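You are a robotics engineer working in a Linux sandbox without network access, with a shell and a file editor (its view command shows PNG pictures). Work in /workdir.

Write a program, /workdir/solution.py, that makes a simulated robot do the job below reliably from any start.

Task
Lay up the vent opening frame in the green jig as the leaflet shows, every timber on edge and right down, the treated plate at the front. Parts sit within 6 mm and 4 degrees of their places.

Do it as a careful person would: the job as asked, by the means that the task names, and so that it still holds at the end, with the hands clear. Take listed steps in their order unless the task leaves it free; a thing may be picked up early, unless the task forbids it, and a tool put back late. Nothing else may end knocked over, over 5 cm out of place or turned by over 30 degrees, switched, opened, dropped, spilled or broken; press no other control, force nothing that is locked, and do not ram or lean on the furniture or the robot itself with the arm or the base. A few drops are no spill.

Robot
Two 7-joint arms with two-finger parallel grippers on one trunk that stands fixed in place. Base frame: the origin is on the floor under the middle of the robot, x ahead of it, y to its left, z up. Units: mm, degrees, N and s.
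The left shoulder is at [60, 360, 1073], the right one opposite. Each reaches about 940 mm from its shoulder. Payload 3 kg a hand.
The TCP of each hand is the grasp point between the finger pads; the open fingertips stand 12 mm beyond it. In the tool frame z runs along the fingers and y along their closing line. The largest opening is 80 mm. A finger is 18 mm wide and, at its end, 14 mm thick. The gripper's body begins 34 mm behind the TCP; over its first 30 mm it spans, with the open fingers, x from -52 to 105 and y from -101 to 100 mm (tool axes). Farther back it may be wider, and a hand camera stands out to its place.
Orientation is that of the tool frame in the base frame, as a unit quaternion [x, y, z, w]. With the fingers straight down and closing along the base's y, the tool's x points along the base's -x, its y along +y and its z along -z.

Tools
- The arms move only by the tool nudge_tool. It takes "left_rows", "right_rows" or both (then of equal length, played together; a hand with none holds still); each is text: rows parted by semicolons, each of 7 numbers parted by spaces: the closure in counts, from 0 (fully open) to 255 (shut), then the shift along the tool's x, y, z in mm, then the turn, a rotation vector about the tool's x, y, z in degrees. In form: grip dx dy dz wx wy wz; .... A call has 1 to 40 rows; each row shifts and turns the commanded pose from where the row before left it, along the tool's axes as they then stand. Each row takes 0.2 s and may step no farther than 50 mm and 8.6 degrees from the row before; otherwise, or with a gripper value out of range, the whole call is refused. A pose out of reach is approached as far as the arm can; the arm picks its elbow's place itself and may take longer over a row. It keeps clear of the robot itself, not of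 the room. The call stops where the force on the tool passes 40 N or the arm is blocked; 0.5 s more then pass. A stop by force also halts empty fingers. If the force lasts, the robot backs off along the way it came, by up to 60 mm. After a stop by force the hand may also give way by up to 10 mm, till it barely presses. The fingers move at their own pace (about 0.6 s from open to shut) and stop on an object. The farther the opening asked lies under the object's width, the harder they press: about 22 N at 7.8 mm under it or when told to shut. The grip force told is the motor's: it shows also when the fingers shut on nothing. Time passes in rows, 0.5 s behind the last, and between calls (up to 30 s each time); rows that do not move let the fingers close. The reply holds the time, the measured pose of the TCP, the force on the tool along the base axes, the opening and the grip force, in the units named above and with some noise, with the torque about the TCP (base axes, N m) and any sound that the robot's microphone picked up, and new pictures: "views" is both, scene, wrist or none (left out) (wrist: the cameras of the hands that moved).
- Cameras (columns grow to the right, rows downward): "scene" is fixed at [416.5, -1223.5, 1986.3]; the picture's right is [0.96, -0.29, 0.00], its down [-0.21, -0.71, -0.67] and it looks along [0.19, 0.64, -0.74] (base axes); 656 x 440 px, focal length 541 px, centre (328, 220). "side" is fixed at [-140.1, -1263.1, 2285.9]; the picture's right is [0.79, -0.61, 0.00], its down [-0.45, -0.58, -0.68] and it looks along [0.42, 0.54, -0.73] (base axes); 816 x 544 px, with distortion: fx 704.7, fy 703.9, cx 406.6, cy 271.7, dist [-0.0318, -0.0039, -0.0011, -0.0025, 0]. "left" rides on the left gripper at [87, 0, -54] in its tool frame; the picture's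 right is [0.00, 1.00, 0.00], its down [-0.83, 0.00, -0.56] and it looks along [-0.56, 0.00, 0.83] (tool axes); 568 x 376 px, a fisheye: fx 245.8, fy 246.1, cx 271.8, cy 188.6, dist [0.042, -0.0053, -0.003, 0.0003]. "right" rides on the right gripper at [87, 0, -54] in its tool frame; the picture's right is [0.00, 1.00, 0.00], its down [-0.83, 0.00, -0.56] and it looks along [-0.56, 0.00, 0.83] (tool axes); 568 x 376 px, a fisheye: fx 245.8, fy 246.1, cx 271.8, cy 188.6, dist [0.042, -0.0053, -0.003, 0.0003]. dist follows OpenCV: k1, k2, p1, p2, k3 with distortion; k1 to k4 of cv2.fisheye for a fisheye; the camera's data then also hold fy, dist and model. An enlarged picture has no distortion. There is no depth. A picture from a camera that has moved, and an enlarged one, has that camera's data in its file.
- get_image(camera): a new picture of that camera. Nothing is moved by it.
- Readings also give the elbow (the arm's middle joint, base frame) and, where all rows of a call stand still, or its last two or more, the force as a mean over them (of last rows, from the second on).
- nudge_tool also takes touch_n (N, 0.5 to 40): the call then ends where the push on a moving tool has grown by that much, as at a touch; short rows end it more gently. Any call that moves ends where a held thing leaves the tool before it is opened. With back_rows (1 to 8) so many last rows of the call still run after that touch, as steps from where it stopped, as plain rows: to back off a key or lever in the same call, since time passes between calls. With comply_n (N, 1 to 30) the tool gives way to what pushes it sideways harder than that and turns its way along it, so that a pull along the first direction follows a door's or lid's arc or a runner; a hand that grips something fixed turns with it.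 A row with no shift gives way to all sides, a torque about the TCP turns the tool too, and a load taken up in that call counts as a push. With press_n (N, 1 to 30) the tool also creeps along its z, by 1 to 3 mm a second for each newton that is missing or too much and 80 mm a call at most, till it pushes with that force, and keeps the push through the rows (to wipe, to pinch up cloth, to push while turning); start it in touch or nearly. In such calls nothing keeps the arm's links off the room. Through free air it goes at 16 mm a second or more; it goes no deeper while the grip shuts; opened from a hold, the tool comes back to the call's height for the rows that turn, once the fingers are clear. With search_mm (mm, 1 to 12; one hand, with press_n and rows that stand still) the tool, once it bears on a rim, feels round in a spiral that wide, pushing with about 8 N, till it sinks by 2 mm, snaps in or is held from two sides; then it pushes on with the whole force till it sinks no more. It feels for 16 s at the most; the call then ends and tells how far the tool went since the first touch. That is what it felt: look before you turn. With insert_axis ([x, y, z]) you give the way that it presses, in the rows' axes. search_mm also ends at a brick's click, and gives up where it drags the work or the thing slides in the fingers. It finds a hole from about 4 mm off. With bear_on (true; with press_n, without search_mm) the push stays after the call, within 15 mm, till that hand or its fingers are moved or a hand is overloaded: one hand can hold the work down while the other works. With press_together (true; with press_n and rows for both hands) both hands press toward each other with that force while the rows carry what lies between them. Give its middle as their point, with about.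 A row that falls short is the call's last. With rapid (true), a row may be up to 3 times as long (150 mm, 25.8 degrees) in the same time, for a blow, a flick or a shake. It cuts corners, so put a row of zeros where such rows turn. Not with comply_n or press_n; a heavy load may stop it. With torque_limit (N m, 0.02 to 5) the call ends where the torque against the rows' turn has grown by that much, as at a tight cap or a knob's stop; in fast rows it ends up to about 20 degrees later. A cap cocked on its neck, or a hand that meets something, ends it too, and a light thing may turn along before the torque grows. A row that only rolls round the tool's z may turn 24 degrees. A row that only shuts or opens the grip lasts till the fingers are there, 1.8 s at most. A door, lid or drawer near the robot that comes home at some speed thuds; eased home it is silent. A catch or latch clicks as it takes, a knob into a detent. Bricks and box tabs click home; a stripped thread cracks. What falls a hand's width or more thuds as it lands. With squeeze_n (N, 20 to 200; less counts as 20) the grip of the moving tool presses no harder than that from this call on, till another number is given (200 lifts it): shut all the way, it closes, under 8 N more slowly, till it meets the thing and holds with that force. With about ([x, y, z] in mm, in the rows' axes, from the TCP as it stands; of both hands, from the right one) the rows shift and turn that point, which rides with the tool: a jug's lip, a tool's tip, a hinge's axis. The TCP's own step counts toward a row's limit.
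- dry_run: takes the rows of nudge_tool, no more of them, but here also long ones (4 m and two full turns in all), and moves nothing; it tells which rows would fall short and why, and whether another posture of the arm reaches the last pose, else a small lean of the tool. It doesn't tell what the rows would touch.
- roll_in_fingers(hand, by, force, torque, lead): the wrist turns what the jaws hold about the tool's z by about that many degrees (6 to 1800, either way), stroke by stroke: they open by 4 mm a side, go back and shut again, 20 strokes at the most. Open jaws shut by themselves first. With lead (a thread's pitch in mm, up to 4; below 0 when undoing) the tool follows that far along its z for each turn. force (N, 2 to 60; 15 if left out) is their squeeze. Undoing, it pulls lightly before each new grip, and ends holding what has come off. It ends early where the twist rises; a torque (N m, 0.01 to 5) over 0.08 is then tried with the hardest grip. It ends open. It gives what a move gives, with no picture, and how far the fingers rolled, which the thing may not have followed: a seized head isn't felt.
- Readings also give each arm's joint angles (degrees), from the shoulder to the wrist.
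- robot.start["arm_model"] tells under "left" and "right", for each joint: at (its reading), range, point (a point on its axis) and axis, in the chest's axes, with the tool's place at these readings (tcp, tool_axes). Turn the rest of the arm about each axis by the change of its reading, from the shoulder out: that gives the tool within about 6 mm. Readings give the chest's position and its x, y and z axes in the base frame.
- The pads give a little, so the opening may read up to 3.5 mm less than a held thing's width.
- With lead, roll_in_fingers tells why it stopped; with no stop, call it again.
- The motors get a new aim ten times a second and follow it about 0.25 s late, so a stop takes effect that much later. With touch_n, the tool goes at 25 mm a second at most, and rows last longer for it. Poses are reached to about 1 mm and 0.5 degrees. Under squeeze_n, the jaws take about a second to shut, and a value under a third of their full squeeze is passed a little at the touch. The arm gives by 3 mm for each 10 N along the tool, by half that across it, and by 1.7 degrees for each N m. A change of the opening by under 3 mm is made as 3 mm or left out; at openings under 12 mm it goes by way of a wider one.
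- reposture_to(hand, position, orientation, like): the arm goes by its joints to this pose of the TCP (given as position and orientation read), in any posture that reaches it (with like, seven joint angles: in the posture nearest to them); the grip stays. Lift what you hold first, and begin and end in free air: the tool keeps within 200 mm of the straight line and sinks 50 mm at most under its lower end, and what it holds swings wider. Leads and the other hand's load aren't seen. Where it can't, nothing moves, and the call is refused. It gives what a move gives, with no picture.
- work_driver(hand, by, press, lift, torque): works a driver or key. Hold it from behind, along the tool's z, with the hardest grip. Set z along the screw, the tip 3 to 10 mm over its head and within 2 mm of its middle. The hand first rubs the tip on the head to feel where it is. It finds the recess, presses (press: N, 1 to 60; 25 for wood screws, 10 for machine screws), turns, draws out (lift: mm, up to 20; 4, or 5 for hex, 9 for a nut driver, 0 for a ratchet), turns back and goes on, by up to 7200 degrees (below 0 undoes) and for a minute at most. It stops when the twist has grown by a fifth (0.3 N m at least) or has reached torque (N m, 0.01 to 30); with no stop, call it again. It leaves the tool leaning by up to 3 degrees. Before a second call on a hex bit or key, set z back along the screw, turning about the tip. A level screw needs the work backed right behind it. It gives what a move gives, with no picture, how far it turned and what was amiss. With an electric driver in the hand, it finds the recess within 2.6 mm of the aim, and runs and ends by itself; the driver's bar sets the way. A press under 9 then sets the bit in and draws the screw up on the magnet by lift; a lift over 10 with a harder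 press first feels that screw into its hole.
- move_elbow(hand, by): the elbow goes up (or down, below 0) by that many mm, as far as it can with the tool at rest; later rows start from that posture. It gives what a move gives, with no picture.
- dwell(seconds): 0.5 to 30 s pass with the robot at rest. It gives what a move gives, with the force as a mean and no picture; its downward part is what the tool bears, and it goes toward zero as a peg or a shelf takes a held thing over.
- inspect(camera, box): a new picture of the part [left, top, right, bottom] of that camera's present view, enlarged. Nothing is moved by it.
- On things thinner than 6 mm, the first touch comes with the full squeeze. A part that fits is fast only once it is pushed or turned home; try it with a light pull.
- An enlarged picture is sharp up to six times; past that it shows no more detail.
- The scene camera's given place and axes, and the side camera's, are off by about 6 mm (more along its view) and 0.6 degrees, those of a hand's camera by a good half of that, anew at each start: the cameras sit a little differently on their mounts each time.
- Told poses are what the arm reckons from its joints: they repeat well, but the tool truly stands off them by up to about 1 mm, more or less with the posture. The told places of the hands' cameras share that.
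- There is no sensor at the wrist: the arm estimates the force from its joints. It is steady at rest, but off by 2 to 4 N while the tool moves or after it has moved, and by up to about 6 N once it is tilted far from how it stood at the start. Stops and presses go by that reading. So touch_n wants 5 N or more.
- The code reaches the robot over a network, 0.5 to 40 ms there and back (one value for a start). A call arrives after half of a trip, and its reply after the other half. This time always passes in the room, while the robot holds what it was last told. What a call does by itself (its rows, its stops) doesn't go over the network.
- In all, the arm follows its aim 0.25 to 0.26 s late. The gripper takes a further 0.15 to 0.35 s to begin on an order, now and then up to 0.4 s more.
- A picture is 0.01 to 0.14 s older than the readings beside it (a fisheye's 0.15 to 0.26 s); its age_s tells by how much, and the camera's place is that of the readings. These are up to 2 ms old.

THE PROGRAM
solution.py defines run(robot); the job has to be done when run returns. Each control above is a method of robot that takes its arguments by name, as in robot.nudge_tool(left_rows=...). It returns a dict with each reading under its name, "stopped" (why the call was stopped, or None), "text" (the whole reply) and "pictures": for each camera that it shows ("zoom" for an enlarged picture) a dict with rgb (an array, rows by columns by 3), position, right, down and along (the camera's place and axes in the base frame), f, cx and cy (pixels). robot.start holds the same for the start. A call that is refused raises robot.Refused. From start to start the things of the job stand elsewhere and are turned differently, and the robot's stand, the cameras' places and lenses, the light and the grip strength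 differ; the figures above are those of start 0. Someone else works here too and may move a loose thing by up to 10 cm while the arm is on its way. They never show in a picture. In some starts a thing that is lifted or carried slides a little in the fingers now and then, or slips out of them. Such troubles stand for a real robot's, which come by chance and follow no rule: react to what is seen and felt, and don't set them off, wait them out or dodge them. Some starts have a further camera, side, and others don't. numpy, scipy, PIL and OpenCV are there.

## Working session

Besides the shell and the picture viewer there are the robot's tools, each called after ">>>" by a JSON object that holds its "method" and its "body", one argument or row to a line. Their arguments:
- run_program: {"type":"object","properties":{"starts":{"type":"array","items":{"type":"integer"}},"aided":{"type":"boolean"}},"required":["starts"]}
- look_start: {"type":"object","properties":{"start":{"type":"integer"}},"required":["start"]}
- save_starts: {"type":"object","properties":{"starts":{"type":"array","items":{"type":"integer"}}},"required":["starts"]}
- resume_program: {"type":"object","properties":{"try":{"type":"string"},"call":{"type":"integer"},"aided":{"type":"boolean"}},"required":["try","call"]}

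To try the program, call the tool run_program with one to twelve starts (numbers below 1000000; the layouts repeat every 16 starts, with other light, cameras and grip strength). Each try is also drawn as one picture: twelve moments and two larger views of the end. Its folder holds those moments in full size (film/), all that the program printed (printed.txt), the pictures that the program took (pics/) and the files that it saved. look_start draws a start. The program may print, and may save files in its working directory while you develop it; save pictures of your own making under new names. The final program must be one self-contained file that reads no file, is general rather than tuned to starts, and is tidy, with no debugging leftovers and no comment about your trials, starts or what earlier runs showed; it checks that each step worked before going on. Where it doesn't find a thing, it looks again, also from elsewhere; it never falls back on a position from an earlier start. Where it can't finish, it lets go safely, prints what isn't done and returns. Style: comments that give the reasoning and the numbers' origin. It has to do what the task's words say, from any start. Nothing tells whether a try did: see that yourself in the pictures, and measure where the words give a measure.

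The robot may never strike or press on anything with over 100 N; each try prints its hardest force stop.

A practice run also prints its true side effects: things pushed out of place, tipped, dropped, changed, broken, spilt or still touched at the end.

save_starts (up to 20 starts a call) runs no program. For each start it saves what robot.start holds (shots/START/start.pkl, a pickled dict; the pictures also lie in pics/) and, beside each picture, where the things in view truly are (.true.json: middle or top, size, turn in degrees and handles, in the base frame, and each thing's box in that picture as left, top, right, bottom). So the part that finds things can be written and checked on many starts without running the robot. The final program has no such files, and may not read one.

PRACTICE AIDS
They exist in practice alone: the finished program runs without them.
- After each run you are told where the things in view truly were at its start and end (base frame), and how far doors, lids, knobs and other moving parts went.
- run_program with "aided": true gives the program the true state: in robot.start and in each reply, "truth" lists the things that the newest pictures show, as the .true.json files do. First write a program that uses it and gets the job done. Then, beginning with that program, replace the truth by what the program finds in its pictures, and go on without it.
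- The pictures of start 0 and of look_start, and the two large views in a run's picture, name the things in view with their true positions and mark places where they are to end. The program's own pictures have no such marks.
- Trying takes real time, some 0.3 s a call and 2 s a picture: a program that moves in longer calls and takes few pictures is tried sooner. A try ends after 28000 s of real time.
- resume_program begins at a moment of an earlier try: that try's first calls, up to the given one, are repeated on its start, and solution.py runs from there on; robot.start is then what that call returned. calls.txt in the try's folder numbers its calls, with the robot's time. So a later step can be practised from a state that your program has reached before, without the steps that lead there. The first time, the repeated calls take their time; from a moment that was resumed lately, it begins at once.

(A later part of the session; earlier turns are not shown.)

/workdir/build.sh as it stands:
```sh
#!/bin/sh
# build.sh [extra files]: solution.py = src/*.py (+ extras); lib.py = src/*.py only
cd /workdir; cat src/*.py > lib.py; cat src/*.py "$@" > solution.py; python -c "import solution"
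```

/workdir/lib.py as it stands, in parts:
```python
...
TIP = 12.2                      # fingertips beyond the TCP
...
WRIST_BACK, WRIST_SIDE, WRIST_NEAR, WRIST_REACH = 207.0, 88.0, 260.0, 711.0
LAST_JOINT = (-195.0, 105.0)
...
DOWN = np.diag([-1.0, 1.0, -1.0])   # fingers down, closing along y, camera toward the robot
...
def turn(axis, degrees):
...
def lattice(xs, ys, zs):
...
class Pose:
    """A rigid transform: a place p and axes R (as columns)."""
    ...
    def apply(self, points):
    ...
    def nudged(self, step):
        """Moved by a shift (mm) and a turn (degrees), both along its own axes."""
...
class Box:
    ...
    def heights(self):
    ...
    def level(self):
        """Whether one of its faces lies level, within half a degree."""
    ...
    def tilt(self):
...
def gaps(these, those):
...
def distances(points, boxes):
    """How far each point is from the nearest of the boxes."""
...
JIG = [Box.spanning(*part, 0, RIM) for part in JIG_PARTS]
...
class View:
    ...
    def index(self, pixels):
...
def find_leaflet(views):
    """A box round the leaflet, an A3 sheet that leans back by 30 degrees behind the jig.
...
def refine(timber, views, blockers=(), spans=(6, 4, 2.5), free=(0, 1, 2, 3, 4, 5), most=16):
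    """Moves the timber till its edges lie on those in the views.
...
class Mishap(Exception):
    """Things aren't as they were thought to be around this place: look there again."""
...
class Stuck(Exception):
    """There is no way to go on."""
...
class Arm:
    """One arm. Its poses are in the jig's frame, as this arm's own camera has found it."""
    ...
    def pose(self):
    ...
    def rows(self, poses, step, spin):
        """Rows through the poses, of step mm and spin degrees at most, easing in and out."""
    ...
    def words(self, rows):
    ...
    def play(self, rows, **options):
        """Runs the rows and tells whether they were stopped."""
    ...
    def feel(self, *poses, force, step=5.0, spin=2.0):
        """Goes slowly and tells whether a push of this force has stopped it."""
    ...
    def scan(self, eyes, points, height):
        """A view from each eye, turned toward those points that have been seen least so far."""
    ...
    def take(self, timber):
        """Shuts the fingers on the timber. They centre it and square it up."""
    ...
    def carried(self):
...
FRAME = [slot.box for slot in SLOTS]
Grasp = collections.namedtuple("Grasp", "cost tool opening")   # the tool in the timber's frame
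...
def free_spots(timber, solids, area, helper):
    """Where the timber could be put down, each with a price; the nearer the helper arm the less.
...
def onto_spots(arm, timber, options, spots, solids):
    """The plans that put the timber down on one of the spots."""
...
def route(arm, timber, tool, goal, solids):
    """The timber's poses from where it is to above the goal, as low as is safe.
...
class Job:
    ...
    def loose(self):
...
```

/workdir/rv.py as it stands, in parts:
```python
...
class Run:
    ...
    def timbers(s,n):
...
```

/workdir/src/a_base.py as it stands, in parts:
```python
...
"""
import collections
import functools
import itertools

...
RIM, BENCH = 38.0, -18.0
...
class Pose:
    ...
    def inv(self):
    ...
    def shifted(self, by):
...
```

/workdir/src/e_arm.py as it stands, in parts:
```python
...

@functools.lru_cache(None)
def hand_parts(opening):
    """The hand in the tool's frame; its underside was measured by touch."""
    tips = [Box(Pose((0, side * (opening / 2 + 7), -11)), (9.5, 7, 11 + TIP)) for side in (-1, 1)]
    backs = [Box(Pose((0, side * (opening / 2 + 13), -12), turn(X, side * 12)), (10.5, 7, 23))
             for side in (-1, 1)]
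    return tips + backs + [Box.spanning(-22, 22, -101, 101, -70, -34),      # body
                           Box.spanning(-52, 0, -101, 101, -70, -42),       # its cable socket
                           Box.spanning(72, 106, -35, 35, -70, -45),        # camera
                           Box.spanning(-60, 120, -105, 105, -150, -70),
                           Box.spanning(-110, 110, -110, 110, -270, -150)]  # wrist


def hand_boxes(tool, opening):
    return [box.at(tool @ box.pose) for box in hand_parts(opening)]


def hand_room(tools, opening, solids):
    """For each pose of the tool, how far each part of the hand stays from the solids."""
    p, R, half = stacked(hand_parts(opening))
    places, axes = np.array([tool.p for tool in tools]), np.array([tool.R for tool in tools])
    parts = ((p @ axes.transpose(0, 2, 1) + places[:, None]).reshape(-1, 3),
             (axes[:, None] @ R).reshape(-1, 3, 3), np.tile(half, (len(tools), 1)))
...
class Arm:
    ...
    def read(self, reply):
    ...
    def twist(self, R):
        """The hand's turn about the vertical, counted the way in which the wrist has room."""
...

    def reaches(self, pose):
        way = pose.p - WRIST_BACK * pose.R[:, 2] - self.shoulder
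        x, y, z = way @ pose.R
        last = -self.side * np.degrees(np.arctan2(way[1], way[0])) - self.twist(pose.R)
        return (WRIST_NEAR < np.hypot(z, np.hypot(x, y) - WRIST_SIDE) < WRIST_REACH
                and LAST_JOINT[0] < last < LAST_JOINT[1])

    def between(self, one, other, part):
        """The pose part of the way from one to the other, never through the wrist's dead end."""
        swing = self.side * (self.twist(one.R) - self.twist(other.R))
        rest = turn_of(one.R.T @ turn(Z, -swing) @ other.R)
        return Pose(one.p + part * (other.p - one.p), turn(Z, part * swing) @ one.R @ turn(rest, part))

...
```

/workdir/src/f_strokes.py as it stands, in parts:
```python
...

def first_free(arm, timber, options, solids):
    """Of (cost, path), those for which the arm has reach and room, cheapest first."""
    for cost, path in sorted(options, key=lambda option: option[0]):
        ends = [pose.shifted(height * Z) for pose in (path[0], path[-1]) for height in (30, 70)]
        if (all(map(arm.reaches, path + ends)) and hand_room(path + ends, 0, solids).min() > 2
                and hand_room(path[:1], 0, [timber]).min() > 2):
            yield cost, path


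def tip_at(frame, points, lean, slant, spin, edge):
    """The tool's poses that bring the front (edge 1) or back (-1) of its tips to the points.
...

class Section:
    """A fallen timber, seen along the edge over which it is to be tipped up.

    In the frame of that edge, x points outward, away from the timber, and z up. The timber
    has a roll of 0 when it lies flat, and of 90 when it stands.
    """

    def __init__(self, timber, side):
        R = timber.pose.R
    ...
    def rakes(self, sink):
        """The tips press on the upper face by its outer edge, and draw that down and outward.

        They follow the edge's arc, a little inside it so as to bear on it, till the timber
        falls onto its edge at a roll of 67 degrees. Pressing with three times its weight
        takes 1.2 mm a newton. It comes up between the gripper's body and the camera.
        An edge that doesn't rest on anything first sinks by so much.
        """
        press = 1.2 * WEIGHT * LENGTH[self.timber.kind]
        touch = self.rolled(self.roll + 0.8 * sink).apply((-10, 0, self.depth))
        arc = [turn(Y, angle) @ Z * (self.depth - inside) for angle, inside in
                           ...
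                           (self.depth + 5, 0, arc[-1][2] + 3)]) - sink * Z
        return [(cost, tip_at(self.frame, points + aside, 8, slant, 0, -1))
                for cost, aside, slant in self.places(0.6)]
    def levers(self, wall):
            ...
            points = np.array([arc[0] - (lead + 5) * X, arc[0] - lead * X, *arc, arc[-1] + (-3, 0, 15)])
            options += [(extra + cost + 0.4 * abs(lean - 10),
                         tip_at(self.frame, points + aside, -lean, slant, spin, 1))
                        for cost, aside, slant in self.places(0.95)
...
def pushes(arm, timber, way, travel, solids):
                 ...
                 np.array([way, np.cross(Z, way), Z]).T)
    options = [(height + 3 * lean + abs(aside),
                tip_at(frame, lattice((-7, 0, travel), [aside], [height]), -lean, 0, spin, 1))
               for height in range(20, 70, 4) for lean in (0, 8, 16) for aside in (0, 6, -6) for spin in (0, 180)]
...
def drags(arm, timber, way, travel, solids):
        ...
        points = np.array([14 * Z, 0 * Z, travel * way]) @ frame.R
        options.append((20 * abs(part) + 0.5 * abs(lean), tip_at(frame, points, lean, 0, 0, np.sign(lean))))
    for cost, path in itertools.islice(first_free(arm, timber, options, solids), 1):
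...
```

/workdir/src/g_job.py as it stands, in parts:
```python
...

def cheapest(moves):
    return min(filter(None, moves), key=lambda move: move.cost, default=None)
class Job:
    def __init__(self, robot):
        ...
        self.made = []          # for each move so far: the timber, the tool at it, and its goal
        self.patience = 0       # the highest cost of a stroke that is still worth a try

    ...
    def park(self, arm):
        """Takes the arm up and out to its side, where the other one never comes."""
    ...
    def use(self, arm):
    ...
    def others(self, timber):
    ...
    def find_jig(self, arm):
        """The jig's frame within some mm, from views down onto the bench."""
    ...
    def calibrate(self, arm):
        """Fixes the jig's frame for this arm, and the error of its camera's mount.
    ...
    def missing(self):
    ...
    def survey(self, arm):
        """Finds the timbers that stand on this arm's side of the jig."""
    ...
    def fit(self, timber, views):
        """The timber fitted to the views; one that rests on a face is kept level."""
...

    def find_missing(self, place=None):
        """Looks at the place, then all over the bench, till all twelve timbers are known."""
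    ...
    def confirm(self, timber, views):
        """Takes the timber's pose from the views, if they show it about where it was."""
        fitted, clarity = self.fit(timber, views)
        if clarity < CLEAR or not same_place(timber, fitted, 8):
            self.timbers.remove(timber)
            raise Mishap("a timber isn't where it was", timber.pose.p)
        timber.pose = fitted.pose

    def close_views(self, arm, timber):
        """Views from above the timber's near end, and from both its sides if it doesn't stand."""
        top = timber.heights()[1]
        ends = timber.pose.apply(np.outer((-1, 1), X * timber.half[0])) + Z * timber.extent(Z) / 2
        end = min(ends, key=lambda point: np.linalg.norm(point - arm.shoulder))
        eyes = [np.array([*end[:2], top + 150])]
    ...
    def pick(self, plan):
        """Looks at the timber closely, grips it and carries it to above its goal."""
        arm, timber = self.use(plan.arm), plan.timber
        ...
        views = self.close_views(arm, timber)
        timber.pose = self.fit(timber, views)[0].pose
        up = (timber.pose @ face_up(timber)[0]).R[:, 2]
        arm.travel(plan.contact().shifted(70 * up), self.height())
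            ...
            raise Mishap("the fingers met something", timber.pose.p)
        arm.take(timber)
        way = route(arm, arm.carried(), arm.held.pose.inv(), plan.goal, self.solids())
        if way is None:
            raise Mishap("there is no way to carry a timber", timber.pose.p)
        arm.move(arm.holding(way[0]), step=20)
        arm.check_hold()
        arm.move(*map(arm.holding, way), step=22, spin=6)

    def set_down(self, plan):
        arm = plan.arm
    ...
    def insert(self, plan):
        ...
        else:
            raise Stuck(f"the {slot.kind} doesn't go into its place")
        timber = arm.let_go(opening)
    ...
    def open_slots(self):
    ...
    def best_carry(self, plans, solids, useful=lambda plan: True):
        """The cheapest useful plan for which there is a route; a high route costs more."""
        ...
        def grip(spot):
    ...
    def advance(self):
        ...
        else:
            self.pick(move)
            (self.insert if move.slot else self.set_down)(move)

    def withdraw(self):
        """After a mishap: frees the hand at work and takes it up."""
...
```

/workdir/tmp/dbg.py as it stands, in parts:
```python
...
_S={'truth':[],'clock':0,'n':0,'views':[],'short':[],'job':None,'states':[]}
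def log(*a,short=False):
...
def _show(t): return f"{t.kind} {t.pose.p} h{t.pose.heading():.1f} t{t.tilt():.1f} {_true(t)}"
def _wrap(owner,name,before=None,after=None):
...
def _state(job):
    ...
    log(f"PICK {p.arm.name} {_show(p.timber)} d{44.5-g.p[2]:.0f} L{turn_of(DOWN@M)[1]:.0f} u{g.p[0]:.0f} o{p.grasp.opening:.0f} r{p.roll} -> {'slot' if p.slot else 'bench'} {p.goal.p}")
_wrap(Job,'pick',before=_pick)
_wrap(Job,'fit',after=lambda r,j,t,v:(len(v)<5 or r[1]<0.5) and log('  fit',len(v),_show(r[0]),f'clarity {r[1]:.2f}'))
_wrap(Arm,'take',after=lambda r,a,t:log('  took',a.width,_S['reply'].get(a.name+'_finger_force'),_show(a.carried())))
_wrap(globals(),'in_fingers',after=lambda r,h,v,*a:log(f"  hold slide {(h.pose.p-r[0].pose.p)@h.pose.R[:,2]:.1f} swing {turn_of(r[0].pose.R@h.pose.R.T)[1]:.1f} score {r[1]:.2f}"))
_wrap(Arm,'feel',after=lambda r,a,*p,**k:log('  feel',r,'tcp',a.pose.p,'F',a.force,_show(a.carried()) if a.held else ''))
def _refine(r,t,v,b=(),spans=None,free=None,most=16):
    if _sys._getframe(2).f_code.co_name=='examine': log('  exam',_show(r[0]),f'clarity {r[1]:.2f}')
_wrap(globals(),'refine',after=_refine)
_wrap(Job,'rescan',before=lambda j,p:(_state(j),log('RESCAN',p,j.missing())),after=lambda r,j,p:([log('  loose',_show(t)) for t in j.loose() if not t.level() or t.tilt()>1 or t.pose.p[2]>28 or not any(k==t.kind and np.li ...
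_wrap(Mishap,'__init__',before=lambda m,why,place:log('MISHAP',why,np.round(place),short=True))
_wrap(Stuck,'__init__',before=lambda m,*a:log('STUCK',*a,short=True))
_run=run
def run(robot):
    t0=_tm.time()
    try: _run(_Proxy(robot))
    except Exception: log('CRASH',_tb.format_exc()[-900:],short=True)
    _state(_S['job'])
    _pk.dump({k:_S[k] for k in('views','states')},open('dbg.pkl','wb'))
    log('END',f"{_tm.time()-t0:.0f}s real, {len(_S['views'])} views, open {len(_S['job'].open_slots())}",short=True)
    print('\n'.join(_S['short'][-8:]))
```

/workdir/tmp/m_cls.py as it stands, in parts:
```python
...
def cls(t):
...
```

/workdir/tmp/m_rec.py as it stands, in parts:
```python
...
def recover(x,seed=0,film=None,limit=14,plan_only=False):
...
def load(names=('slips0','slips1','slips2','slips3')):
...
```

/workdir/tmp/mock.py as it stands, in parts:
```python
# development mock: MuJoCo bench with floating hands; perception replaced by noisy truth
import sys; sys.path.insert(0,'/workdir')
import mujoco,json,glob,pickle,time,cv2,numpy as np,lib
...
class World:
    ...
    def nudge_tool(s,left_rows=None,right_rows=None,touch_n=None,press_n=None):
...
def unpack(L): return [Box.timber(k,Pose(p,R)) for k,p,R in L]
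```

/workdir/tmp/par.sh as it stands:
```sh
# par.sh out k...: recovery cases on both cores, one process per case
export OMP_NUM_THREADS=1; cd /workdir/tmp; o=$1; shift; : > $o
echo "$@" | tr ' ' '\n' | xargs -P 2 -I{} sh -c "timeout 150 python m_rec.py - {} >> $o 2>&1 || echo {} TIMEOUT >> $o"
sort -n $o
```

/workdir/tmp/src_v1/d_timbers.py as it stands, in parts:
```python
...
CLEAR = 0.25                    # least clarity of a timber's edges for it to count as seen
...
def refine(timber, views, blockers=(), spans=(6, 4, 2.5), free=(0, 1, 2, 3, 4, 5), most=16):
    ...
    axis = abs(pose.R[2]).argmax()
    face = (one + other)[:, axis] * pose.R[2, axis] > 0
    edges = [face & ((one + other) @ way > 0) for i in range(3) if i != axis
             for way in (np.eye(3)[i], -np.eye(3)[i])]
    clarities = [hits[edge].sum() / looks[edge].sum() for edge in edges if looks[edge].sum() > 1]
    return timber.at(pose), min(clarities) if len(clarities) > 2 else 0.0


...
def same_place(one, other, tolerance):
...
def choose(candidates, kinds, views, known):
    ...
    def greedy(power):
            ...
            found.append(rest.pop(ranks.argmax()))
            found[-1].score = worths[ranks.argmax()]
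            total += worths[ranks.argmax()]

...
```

```bash
cd /workdir/tmp; export OMP_NUM_THREADS=1; cat > m_prof.py <<'E'
from m_rec import *
import cProfile,pstats,signal
S=load(); k=int(sys.argv[1])
class TO(BaseException): pass
def h(*a): raise TO
signal.signal(signal.SIGALRM,h); signal.alarm(int(sys.argv[2]))
oa=Job.advance
def adv(j):
    t=time.time(); print('adv',[ (t.kind[:3],t.pose.p.round().tolist(),round(t.tilt())) for t in j.loose() if t.tilt()>2 or t.pose.p[2]>30],flush=True)
    try: oa(j)
    finally: print('   ',j.patience,f'{time.time()-t:.0f}s',flush=True)
Job.advance=adv
p=cProfile.Profile(); p.enable()
try: print(recover(S[k],k,limit=22)[:2])
except TO: pass
p.disable(); pstats.Stats(p).sort_stats('cumtime').print_stats(28)
E
(timeout 200 python m_prof.py 92 100 > p92.txt 2>&1 &); timeout 200 python m_prof.py 221 100 > p221.txt 2>&1; sleep 3; cut -c1-150 p92.txt; grep -A1 adv p221.txt | head -40
```

```text
adv [('top', [92.0, -371.0, 90.0], 90)]
    50 1s
adv [('top', [77.0, -379.0, 91.0], 90)]
    50 1s
adv [('top', [-24.0, -296.0, 94.0], 73), ('kin', [106.0, -307.0, 29.0], 15)]
    95 17s
adv [('top', [-72.0, -233.0, 85.0], 64)]
    50 81s
         63209949 function calls (63161825 primitive calls) in 99.998 seconds

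   Ordered by: cumulative time
   List reduced from 446 to 28 due to restriction <28>

   ncalls  tottime  percall  cumtime  percall filename:lineno(function)
        4    0.000    0.000   99.963   24.991 /workdir/tmp/m_prof.py:8(adv)
        4    0.000    0.000   99.958   24.989 /workdir/lib.py:1887(advance)
        5    0.000    0.000   96.672   19.334 /workdir/tmp/m_rec.py:14(next_move)
        5    0.000    0.000   96.672   19.334 /workdir/lib.py:1858(next_move)
        8    0.001    0.000   96.320   12.040 /workdir/lib.py:1843(solve)
36405/1112    0.028    0.000   96.305    0.087 {built-in method builtins.min}
 2152/350    0.004    0.000   96.296    0.275 /workdir/lib.py:1456(cheapest)
      569    0.003    0.000   96.295    0.169 /workdir/lib.py:1850(<genexpr>)
      110    0.015    0.000   96.286    0.875 /workdir/lib.py:1814(indirect)
     1174    0.005    0.000   95.705    0.082 /workdir/lib.py:1777(best_stroke)
     5071    0.025    0.000   95.683    0.019 /workdir/lib.py:1784(<genexpr>)
      628    0.006    0.000   86.064    0.137 /workdir/lib.py:1795(tipping)
     4017    1.494    0.000   84.923    0.021 /workdir/lib.py:1796(<genexpr>)
     4645    0.086    0.000   83.430    0.018 /workdir/lib.py:1383(tippings)
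   488616   13.329    0.000   67.459    0.000 /workdir/lib.py:1292(tip_at)
      462    0.714    0.002   57.876    0.125 /workdir/lib.py:1362(levers)
  5440301   11.123    0.000   32.731    0.000 /workdir/lib.py:52(turn)
  5440301   20.844    0.000   20.844    0.000 {Rodrigues}
  4353110   13.358    0.000   18.448    0.000 /workdir/lib.py:71(__matmul__)
     6755    1.576    0.000   15.513    0.002 /workdir/lib.py:1283(first_free)
  9874569    3.809    0.000   11.015    0.000 /workdir/lib.py:68(__init__)
     1092    0.097    0.000    9.442    0.009 /workdir/lib.py:1832(<genexpr>)
     1638    1.013    0.001    9.344    0.006 /workdir/lib.py:1421(drags)
 20183925    7.762    0.000    7.762    0.000 {built-in method numpy.array}
   470161    3.606    0.000    6.228    0.000 /workdir/lib.py:851(reaches)
    30250    2.119    0.000    6.161    0.000 /workdir/lib.py:152(clearance)
   277273    0.161    0.000    6.094    0.000 {built-in method builtins.all}
    20058    0.316    0.000    5.719    0.000 /workdir/lib.py:809(hand_room)


adv [('top', [116.0, 2.0, 38.0], 90)]
    200 26s
adv [('top', [116.0, 16.0, 39.0], 90)]
    95 15s
adv [('top', [131.0, 18.0, 39.0], 90)]
    95 16s
adv [('top', [97.0, 17.0, 67.0], 15)]
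    50 43s
--
        4    0.000    0.000   99.959   24.990 /workdir/lib.py:1887(advance)
        8    0.000    0.000   97.092   12.136 /workdir/tmp/m_rec.py:14(next_move)
--
        3    0.000    0.000   57.215   19.072 /workdir/tmp/m_prof.py:8(adv)
   390826    9.690    0.000   47.866    0.000 /workdir/lib.py:1292(tip_at)
```

```bash
cd /workdir; python - <<'E'
import re
p='src/f_strokes.py'; s=open(p).read()
old=s[s.index('def first_free'):s.index('class Section')]
new='''@functools.lru_cache(None)
def fingertip(lean, slant, spin, edge):
    """The tool's pose with the front (edge 1) or back (-1) of its shut tips at the origin.

    The hand leans toward x by lean, and toward y by slant.
    """
    R = turn(Y, lean) @ turn(X, -slant) @ DOWN
    return Pose(-R @ (-9 * edge, -14 * np.sign(-slant), TIP), R @ turn(Z, spin))


def first_free(arm, timber, options, solids):
    """Of (cost, frame, points, tip), the paths that the arm has reach and room for, cheapest first."""
    for cost, frame, points, tip in sorted(options, key=lambda option: option[0]):
        places, R = frame.apply(points + tip.p), frame.R @ tip.R
        places = np.vstack([places, places[[0, -1]] + 30 * Z, places[[0, -1]] + 70 * Z])
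        if arm.reaches(Pose(places, R)):
            path = [Pose(place, R) for place in places]
            if hand_room(path[:1], 0, [timber] + solids).min() > 2 and hand_room(path, 0, solids).min() > 2:
                yield cost, path[:-4]


'''
s=s.replace(old,new)
s=s.replace("return [(cost, tip_at(self.frame, points + aside, 8, slant, 0, -1))","return [(cost, self.frame, points + aside, fingertip(8, slant, 0, -1))")
s=s.replace("""(extra + cost + 0.4 * abs(lean - 10),
                         tip_at(self.frame, points + aside, -lean, slant, spin, 1))""","""(extra + cost + 0.4 * abs(lean - 10), self.frame, points + aside,
                         fingertip(-lean, slant, spin, 1))""")
s=s.replace("""(height + 3 * lean + abs(aside),
                tip_at(frame, lattice((-7, 0, travel), [aside], [height]), -lean, 0, spin, 1))""","""(height + 3 * lean + abs(aside), frame, lattice((-7, 0, travel), [aside], [height]),
                fingertip(-lean, 0, spin, 1))""")
s=s.replace("tip_at(frame, points, lean, 0, 0, np.sign(lean))))","frame, points, fingertip(lean, 0, 0, np.sign(lean))))")
open(p,'w').write(s)
p='src/e_arm.py'; s=open(p).read()
old=s[s.index('    def reaches'):s.index('    def between')]
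new='''    def reaches(self, pose):
        """Whether the arm gets there; the pose may hold several places."""
        way = pose.p - WRIST_BACK * pose.R[:, 2] - self.shoulder
        x, y, z = (way @ pose.R).T
        stretch = np.hypot(z, np.hypot(x, y) - WRIST_SIDE)
        if stretch.max() > WRIST_REACH or stretch.min() < WRIST_NEAR:
            return False
        last = -self.side * np.degrees(np.arctan2(way[..., 1], way[..., 0])) - self.twist(pose.R)
        return LAST_JOINT[0] < last.min() and last.max() < LAST_JOINT[1]

'''
s=s.replace(old,new); open(p,'w').write(s)
E
./build.sh; cd tmp; export OMP_NUM_THREADS=1;(timeout 200 python m_prof.py 92 100 > p92.txt 2>&1 &); timeout 200 python m_prof.py 221 100 > p221.txt 2>&1; sleep 3; cut -c1-150 p92.txt; grep -A1 "^adv" p221.txt | head -40; python m_cls.py
```

```text
adv [('top', [92.0, -371.0, 90.0], 90)]
    50 1s
adv [('top', [77.0, -379.0, 91.0], 90)]
    50 1s
adv [('top', [-24.0, -296.0, 94.0], 73), ('kin', [106.0, -307.0, 29.0], 15)]
    95 11s
adv [('top', [-72.0, -233.0, 85.0], 64)]
    95 38s
adv [('top', [-71.0, -231.0, 84.0], 61)]
    95 35s
adv [('cri', [-94.0, -312.0, 27.0], 2), ('top', [-30.0, -257.0, 100.0], 15)]
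    50 3s
(True, ['rto:drag0', 'rto:rake19', 'rto:rake89', 'rto:rake74', 'rto:lever78', 'rto'])
         58479610 function calls (58346516 primitive calls) in 89.145 seconds

   Ordered by: cumulative time
   List reduced from 485 to 28 due to restriction <28>

   ncalls  tottime  percall  cumtime  percall filename:lineno(function)
        6    0.000    0.000   89.099   14.850 /workdir/tmp/m_prof.py:8(adv)
        6    0.000    0.000   89.091   14.848 /workdir/lib.py:1892(advance)
        9    0.000    0.000   80.718    8.969 /workdir/tmp/m_rec.py:14(next_move)
        9    0.001    0.000   80.718    8.969 /workdir/lib.py:1863(next_move)
       15    0.002    0.000   79.596    5.306 /workdir/lib.py:1848(solve)
106338/2303    0.079    0.000   79.565    0.035 {built-in method builtins.min}
 4832/703    0.009    0.000   79.547    0.113 /workdir/lib.py:1461(cheapest)
     1138    0.006    0.000   79.545    0.070 /workdir/lib.py:1855(<genexpr>)
      217    0.033    0.000   78.544    0.362 /workdir/lib.py:1819(indirect)
     2725    0.011    0.000   77.326    0.028 /workdir/lib.py:1782(best_stroke)
    13364    0.083    0.000   77.269    0.006 /workdir/lib.py:1789(<genexpr>)
     1404    0.016    0.000   66.864    0.048 /workdir/lib.py:1800(tipping)
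    10866    0.406    0.000   63.353    0.006 /workdir/lib.py:1801(<genexpr>)
    12270    0.200    0.000   62.947    0.005 /workdir/lib.py:1388(tippings)
    18259   11.518    0.001   48.584    0.003 /workdir/lib.py:1296(first_free)
    96679    6.058    0.000   17.444    0.000 /workdir/lib.py:152(clearance)
    69023    0.889    0.000   16.757    0.000 /workdir/lib.py:809(hand_room)
   999978    7.546    0.000   12.587    0.000 /workdir/lib.py:851(reaches)
  2102551   11.922    0.000   11.922    0.000 {method 'reduce' of 'numpy.ufunc' objects}
     8460    0.430    0.000   10.827    0.001 /workdir/lib.py:1334(leeway)
  1234072    0.484    0.000   10.204    0.000 {method 'max' of 'numpy.ndarray' objects}
     2642    0.096    0.000    9.947    0.004 /workdir/lib.py:1837(<genexpr>)
     3963    2.285    0.001    9.851    0.002 /workdir/lib.py:1426(drags)
     8472    2.762    0.000    9.145    0.001 /workdir/lib.py:174(distances)
     8460    0.025    0.000    6.995    0.001 /workdir/lib.py:1401(<genexpr>)
        5    0.001    0.000    6.419    1.284 /workdir/lib.py:1722(stroke)


adv [('top', [116.0, 2.0, 38.0], 90)]
    200 21s
adv [('top', [116.0, 16.0, 39.0], 90)]
    95 12s
adv [('top', [131.0, 18.0, 39.0], 90)]
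    95 12s
adv [('top', [97.0, 17.0, 67.0], 15)]
    200 46s
adv [('top', [90.0, 1.0, 64.0], 4)]
    50 3s
3 cripple down bench
6 cripple down jig
19 cripple tilted jig
25 cripple up bench
40 cripple up jig
6 edge level bench high
128 edge level bench low
30 edge level jig high
8 edge level jig low
1 edge pitched bench low
33 edge pitched jig high
67 edge pitched jig low
6 flat level bench low
7 flat level jig high
3 flat level jig low
2 flat pitched bench low
3 flat pitched jig high
13 flat pitched jig low
1 lean level bench low
8 lean level jig low
2 lean pitched jig low
1 steep level jig high
6 steep pitched jig high
Counter({'edge level jig low': 7, 'cripple down bench': 2, 'steep level jig low': 1, 'lean level jig low': 1}) Counter()
45 Counter({'top plate': 14, 'king stud': 11, 'header': 8, 'sole plate': 5, 'jack stud': 5, 'sill': 2})
```

```bash
cd /workdir; sed -i "s#^import sys; sys.path.insert(0,'/workdir')#import sys,os; sys.path.insert(0,'/workdir'); sys.path.insert(0,os.environ.get('LIBDIR','/workdir'))#" tmp/mock.py
cat > tmp/batch.sh <<'E'
# batch.sh name k...: as par.sh, on a snapshot of lib.py, in the background
n=$1; shift; mkdir -p /workdir/tmp/snap_$n; cp /workdir/lib.py /workdir/tmp/snap_$n/; export LIBDIR=/workdir/tmp/snap_$n OMP_NUM_THREADS=1
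cd /workdir/tmp; : > b_$n.txt
echo "$@" | tr ' ' '\n' | xargs -P ${NP:-2} -I{} sh -c "nice timeout 300 python m_rec.py - {} >> b_$n.txt 2>&1 || echo {} TIMEOUT >> b_$n.txt"
echo done >> b_$n.txt
E
cd tmp; python - <<'E' > todo.txt
from m_cls import *
ks=[]
for k,x in enumerate(S):
    T=unpack(x['T']); c=cls(T[x['who']]); other=any(j!=x['who'] and a.tilt()>3 for j,a in enumerate(T))
    easy=c in('edge level bench low','cripple up bench') and not other
    if not easy or k%5==0: ks.append(k)
print(*ks)
E
wc -w todo.txt; nohup sh batch.sh a $(cat todo.txt) > /dev/null 2>&1 &
```

```text
300 todo.txt
```

```bash
cd /workdir; python - <<'E'
p='src/g_job.py'; s=open(p).read()
def rep(a,b,n=1):
    global s
    assert s.count(a)==n,(a,s.count(a))
    s=s.replace(a,b)
rep('''        self.patience = 0 ''','''        self.unclear = []       # timbers that a close look failed to show
        self.patience = 0 ''')
rep('''        """Takes the timber's pose from the views, if they show it about where it was."""
        fitted, clarity = self.fit(timber, views)
        if clarity < CLEAR or not same_place(timber, fitted, 8):
            self.timbers.remove(timber)
            raise Mishap("a timber isn't where it was", timber.pose.p)
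        timber.pose = fitted.pose
''','''        """Takes the timber's pose from the views, if they show it about where it was.

        If not, it is searched for; found at the same place again, its edges are merely faint.
        """
        fitted, clarity = self.fit(timber, views)
        if clarity > CLEAR and same_place(timber, fitted, 8):
            timber.pose = fitted.pose
        elif not any(same_place(timber, earlier, 10) for earlier in self.unclear):
            self.timbers.remove(timber)
            self.unclear.append(timber)
            raise Mishap("a timber isn't where it was", timber.pose.p)
''')
rep('''        """Looks at the timber closely, grips it and carries it to above its goal."""''','''        """Looks at the timber closely and grips it."""''')
rep('''        timber.pose = self.fit(timber, views)[0].pose
        up =''','''        self.confirm(timber, views)
        up =''')
rep('''        arm.take(timber)
        way = route(arm, arm.carried(), arm.held.pose.inv(), plan.goal, self.solids())
        if way is None:
            raise Mishap("there is no way to carry a timber", timber.pose.p)
''','''        arm.take(timber)

    def carry(self, plan):
        """Takes the held timber to above its goal."""
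        arm = plan.arm
        way = route(arm, arm.carried(), arm.held.pose.inv(), plan.goal, self.solids())
        if way is None:
            raise Mishap("there is no way to carry a timber", arm.pose.p)
''')
rep('''            raise Stuck(f"the {slot.kind} doesn't go into its place")''','''            raise Mishap(f"the {slot.kind} doesn't go into its place", slot.box.pose.p)''')
rep('''            self.pick(move)
            (self''','''            self.pick(move)
            self.carry(move)
            (self''')
s=s[:s.index('    def withdraw(self):')]+'''    def put_back(self, arm):
        """Puts a timber that is still in the hand on a free spot, or else straight down."""
        timber, solids = arm.carried(), self.solids()
        grasp = Grasp(0, arm.held.pose.inv(), min(arm.width + 14, 80))
        spots = free_spots(timber, solids + FRAME, self.area, arm)
        plan = self.best_carry(itertools.islice(onto_spots(arm, timber, [grasp], spots, solids), 400), solids)
        with contextlib.suppress(Mishap):
            if plan:
                self.carry(plan)
                self.set_down(plan)
        if arm.held:
            arm.feel(arm.pose.shifted(Z * (BENCH - 3 - arm.carried().heights()[0])), force=10)
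            arm.held = None

    def withdraw(self):
        """After a mishap: frees the hand at work and takes it up."""
        for arm in self.arms:
            if arm not in self.parked:
                if arm.held:
                    self.put_back(arm)
                if arm.opening == 0 and arm.width > 5:
                    arm.grip(min(arm.width + 10, 80))
                arm.play(arm.rows([arm.pose.shifted(Z * max(200 - arm.pose.p[2], 20))], 15, 5))

    def get_ready(self):
        """Finds the jig, the leaflet and the timbers."""
        right, left = self.arms
        right.frame = left.frame = self.find_jig(self.use(right))
        for arm in self.arms:
            arm.frame = right.frame
            self.calibrate(self.use(arm))
            self.survey(arm)
        behind = lattice((250, 450), (-220, 50, 320), (0, 150))
        self.leaflet = find_leaflet(left.scan([(-80, 200, 400), (-80, 0, 400)], behind, 200))
        self.find_missing()
        middles = np.array([t.pose.p[:2] for t in self.timbers])
        self.area = np.array([middles.min(0) + (20, 0), middles.max(0)])

    def work(self):
        """Fills the slots. Sixteen moves do it when nothing goes wrong."""
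        doubt = None            # a place to look at before going on
        for _ in range(MOVES):
            try:
                if doubt is not None:
                    self.withdraw()
                    self.find_missing(doubt)
                    doubt = None
                if not self.open_slots():
                    return
                self.advance()
            except Mishap as mishap:
                print("Looking again, as", mishap)
                doubt = mishap.place
        raise Stuck("too many moves have failed")


def run(robot):
    job = Job(robot)
    troubles = (Stuck, Mishap, robot.Refused)
    try:
        job.get_ready()
        job.work()
    except troubles as trouble:
        print("Stopped, as", trouble)
        with contextlib.suppress(*troubles):
            job.withdraw()
    for arm in job.arms:
        with contextlib.suppress(*troubles):
            job.park(arm)
    if job.open_slots():
        print("Not in place:", ", ".join(slot.kind for slot in job.open_slots()))
    else:
        print("The frame is laid up.")
'''
rep('''def cheapest(moves):''','''MOVES = 90                      # the most moves to make before giving up


def cheapest(moves):''')
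open(p,'w').write(s)
p='src/a_base.py'; s=open(p).read()
rep('import collections\n','import collections\nimport contextlib\n'); open(p,'w').write(s)
p='src/d_timbers.py'; s=open(p).read()
rep('''    face = (one + other)[:, axis] * pose.R[2, axis] > 0
''','''    face = (one + other)[:, axis] * pose.R[2, axis] > 0
    if blockers:
        # A joint with a flush neighbour may hardly show, and is given the benefit of the doubt.
        flush = distances(pose.apply(points + 5 * (one + other)) - 9 * Z, blockers) < 0
        hits = np.maximum(hits, 0.3 * looks * flush)
''')
rep('''            found[-1].score = worths[ranks.argmax()]
''','')
open(p,'w').write(s)
E
./build.sh; cat tmp/b_a.txt | cut -c1-200 | grep -v " ok .* | [lr][a-z][a-z] *$"; wc -l tmp/b_a.txt
```

```text
2 ok 0s cri cripple up jig |   
4 ok 0s cri cripple up jig |   
0 ok 8s cri cripple tilted jig | rcr rcr:home14  
7 ok 6s cri cripple down jig | rcr:rake0 rcr rcr:home14  
6 ok 7s top edge pitched jig low | rto:drag8 rto:drag32 rto:rake0 rto:rake0 rto ['force stop'] 
10 ok 5s hea edge level bench low | lhe>-205,367 rhe  
11 ok 8s cri cripple tilted jig | rcr rcr:home14  
14 ok 5s kin flat pitched jig low | rki:drag0 rki:rake0 rki  
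13 ok 14s cri cripple down bench | rcr:rake2 rcr rcr:home14  
16 ok 12s sol flat pitched jig high | lso:rake24 lso:rake34 rso:drag2 rso:drag45 rso:drag45 rso:drag26 lso:rake36 lso:rake43 lso:rake21 rso  
17 tmp/b_a.txt
```

```bash
cd /workdir; python - <<'E'
p='src/g_job.py'; s=open(p).read()
def rep(a,b,n=1):
    global s
    assert s.count(a)==n,(a,s.count(a))
    s=s.replace(a,b)
a=s.index('        fitted, clarity = self.fit(timber, views)\n        if clarity > CLEAR:\n'); b=s.index('    def find_missing')
s=s[:a]+'''        return self.refit(timber, views)

    def refit(self, timber, views):
        """Takes the timber's pose from the views, and tells whether they show it about there."""
        axis = abs(timber.pose.R[2]).argmax()
        free = [(axis + 1) % 3, (axis + 2) % 3, axis + 3] if timber.level() else range(6)
        fitted, clarity = refine(timber, views, JIG + self.others(timber), (9, 6, 4, 2.5), free, 32)
        seen = bool(clarity > CLEAR and same_place(timber, fitted, 10))
        if seen:
            timber.pose = fitted.pose
        return seen

'''+s[b:]
a=s.index('        """Takes the timber\'s pose from the views, if they show it about where it was.\n'); b=s.index('            self.timbers.remove(timber)\n            self.unclear')
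s=s[:a]+'''        """Makes sure of a timber before it is touched.

        One that isn't seen is searched for. If that finds it at the same place, its edges are
        merely faint.
        """
        if not (self.refit(timber, views) or any(same_place(timber, t, 10) for t in self.unclear)):
'''+s[b:]
rep('''        self.confirm(timber, views)
        up =''','''        self.refit(timber, views)
        up =''')
open(p,'w').write(s)

p='tmp/dbg.py'; s=open(p).read()
rep("""_wrap(Job,'fit',after=lambda r,j,t,v:(len(v)<5 or r[1]<0.5) and log('  fit',len(v),_show(r[0]),f'clarity {r[1]:.2f}'))
""","")
rep("""    if _sys._getframe(2).f_code.co_name=='examine': log('  exam',_show(r[0]),f'clarity {r[1]:.2f}')
""","""    who=_sys._getframe(2).f_code.co_name
    if who=='examine': log('  exam',_show(r[0]),f'clarity {r[1]:.2f}')
    if who=='refit' and (len(v)<5 or r[1]<0.3): log('  fit',len(v),_show(r[0]),f'clarity {r[1]:.2f}')
""")
rep("""_wrap(Job,'pick',before=_pick)
""","""_wrap(Job,'pick',before=_pick)
def _kind(m): return 'drag' if m.press else 'push' if len(m.path)==3 else 'lever' if len(m.path)>9 else 'rake'
_wrap(Job,'stroke',before=lambda j,m:log(f"STROKE {m.arm.name} {_kind(m)} cost {m.cost:.0f} {_show(m.timber)} from {m.path[1].p} to {m.path[-1].p}"))
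_wrap(Job,'push_home',before=lambda j,m,s:log(f"HOME {m.arm.name} {_show(m.timber)}"))
# forced drops: the fingers open at a chance moment of a carry
def _carry(j,p):
    _S['drop']=None
    if _S['drops']>0 and _S['rng'].random()<_S['chance'].get(p.timber.kind,_S['chance']['']):
        a,b=p.timber.pose.p,p.goal.p; _S['drop']=(p.arm,np.linalg.norm((a-b)[:2])*_S['rng'].uniform(0.02,0.8),b); _S['drops']-=1
_wrap(Job,'carry',before=_carry,after=lambda *a:_S.update(drop=None))
_play=Arm.play
def _dropping(arm,rows,**k):
    d=_S.get('drop')
    if d and d[0] is arm and arm.held:
        aim=arm.aim
        for i,row in enumerate(rows):
            aim=aim.nudged(row)
            if np.linalg.norm(((arm.frame.inv()@aim@arm.held.pose).p-d[2])[:2])<d[1]:
                _S['drop']=None; text=arm.words(rows[:i+4])[arm.name+'_rows'].split('; ')[-40:]
                if i+4>40: _play(arm,rows[:i-36]); text=arm.words(rows[i-36:i+4])[arm.name+'_rows'].split('; '); rows=rows[i-36:]; i=36
                c=round(255*(1-min(arm.width+12,80)/80))
                text=[t if n<max(i-2,0) else str(c)+t[3:] for n,t in enumerate(text)]
                arm.read(arm.robot.nudge_tool(**{arm.name+'_rows':'; '.join(text)})); arm.aim=Pose(arm.told.p,arm.told.R)
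                place,arm.held=arm.carried().pose.p,None
                raise Mishap('FORCED drop',place)
    return _play(arm,rows,**k)
Arm.play=_dropping
# a timber that is believed to be elsewhere stands for one that has been moved
def _moved(j,p):
    if _S['moves']>0 and _S['rng'].random()<0.2 and p.timber.tilt()<1 and p.timber.pose.p[2]<30:
        for _ in range(50):
            by=np.append(_S['rng'].uniform(-1,1,2),0)*_S['rng'].choice([20,70]); t=p.timber.shifted(by)
            if gaps([t],JIG+j.others(p.timber)).min()>3: log('FAKE move',by,short=True); p.timber.pose=t.pose; _S['moves']-=1; return
_wrap(Job,'pick',before=_moved)
_S.update(drops=0,moves=0,chance={'':0.35})
""")
rep("""    t0=_tm.time()
""","""    t0=_tm.time(); _S['rng']=np.random.default_rng(int(abs(robot.start['pictures']['scene']['position'][0])*100)+_S.get('seed',0))
""")
rep("""_wrap(Job,'rescan',before=lambda j,p:(_state(j),log('RESCAN',p,j.missing())),after=lambda r,j,p:([log('  loose',_show(t))""","""_wrap(Job,'rescan',before=lambda j,p:(_state(j),log('RESCAN',p,j.missing())),after=lambda r,j,p:([log('  loose',_show(t))""")
open(p,'w').write(s)
E
./build.sh; python - <<'E'
import pickle,glob
d=pickle.load(open('/workdir/shots/0/start.pkl','rb')); print(d.keys()); print({k:(list(v.keys())) for k,v in d['pictures'].items()})
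E
cat shots/0/pics/*scene.true.json | head -c 900; cat rv.py; ls runs | tail -12; wc -l tmp/b_a.txt
```

```text
dict_keys(['stopped', 'text', 'clock', 'left_position', 'left_orientation', 'left_wrist_force', 'left_moment', 'left_gripper_width', 'left_finger_force', 'left_joint angles', 'left_elbow', 'right_position', 'right_orientation', 'right_wrist_force', 'right_moment', 'right_gripper_width', 'right_finger_force', 'right_joint angles', 'right_elbow', 'chest position', 'chest axes', 'pictures', 'arm_model'])
{'scene': ['position', 'right', 'down', 'along', 'f', 'cx', 'cy', 'age_s', 'rgb'], 'right': ['position', 'right', 'down', 'along', 'f', 'cx', 'cy', 'fy', 'dist', 'model', 'age_s', 'rgb'], 'left': ['position', 'right', 'down', 'along', 'f', 'cx', 'cy', 'fy', 'dist', 'model', 'age_s', 'rgb'], 'side': ['position', 'right', 'down', 'along', 'f', 'cx', 'cy', 'fy', 'dist', 'model', 'age_s', 'rgb']}
{"time_s": 0.0, "things": [{"name": "treated sole plate", "centre": [708.0, 263.0, 844.0], "size": [482.0, 38.0, 89.0], "yaw": -3.0, "tilt": 0, "foot_top_z": [800.0, 889.0], "box": [247, 94, 354, 129]}, {"name": "top plate", "centre": [742.0, -558.0, 844.0], "size": [482.0, 38.0, 89.0], "yaw": -3.0, "tilt": 0, "foot_top_z": [800.0, 889.0], "box": [276, 278, 472, 348]}, {"name": "king stud", "centre": [598.0, 178.0, 844.0], "size": [284.0, 38.0, 89.0], "yaw": 6.0, "tilt": 0, "foot_top_z": [800.0, 889.0], "box": [217, 115, 300, 163]}, {"name": "king stud", "centre": [819.0, -467.0, 844.0], "size": [284.0, 38.0, 89.0], "yaw": 2.0, "tilt": 0, "foot_top_z": [800.0, 889.0], "box": [337, 247, 446, 303]}, {"name": "header piece", "centre": [763.0, 344.0, 844.0], "size": [404.0, 38.0, 89.0], "yaw": 3.0, "tilt": 0, "foot_top_z": [800.0, 889.0], "box": [245, 78, 349, 109]}, {"name": "header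 piece",# rebuild the Views of a debug run
import pickle,glob,numpy as np,cv2,lib
from data import sheet,draw,KIND,J0
class Run:
    def __init__(s,d):
        s.d=d if '/' in d else 'runs/'+d; D=pickle.load(open(s.d+'/dbg.pkl','rb')); s.views,s.states=D['views'],D['states']
        s.files=sorted(glob.glob(s.d+'/pics/*_zoom.png'),key=lambda f:int(f.split('/')[-1].split('_')[0])); assert len(s.files)==len(s.views),(len(s.files),len(s.views))
    def view(s,i):
        d=s.views[i]; pic=dict(d['meta'],rgb=cv2.imread(s.files[i])[:,:,::-1].copy())
        v=lib.View(pic,d['tcp'],d['opening'],lib.Pose(*d['frame']),d['error']); v.rgb=pic['rgb']; v.n=d['n']; v.stack=d['stack']; v.truth=d['truth']; return v
    def between(s,a,b): return [s.view(i) for i,d in enumerate(s.views) if a<=d['n']<=b]
    def tagged(s,t): return [s.view(i) for i,d in enumerate(s.views) if t in d['stack']]
    def timbers(s,n):
        st=[x for x in s.states if x['n']<=n][-1]; return [lib.Box.timber(k,lib.Pose(p,R)) for k,p,R in st['timbers']]
def label(im,t): cv2.putText(im,str(t),(5,25),0,0.9,(255,255,0),2); return im
if __name__=='__main__':
    import sys
    r=Run(sys.argv[1]); a,b=int(sys.argv[2]),int(sys.argv[3]); V=r.between(a,b); T=r.timbers(int(sys.argv[4])) if len(sys.argv)>4 else []
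    sheet([label(draw(v,T),f'{v.n} {v.camera.p.round()}') for v in V],'a',min(len(V),4),420 if len(V)>3 else 540)
021_start0
022_start0
023_start0
024_start0
025_start32
025_start33
025_start34
025_start35
025_start36
025_start37
025_start38
025_start39
27 tmp/b_a.txt
```

```bash
cd /workdir; echo "_S.update(drops=5,moves=1,chance={'':0.4})" > tmp/x.py; ./build.sh tmp/dbg.py tmp/x.py; python -c "import ast;ast.parse(open('solution.py').read())"
```

```text
(no output)
```

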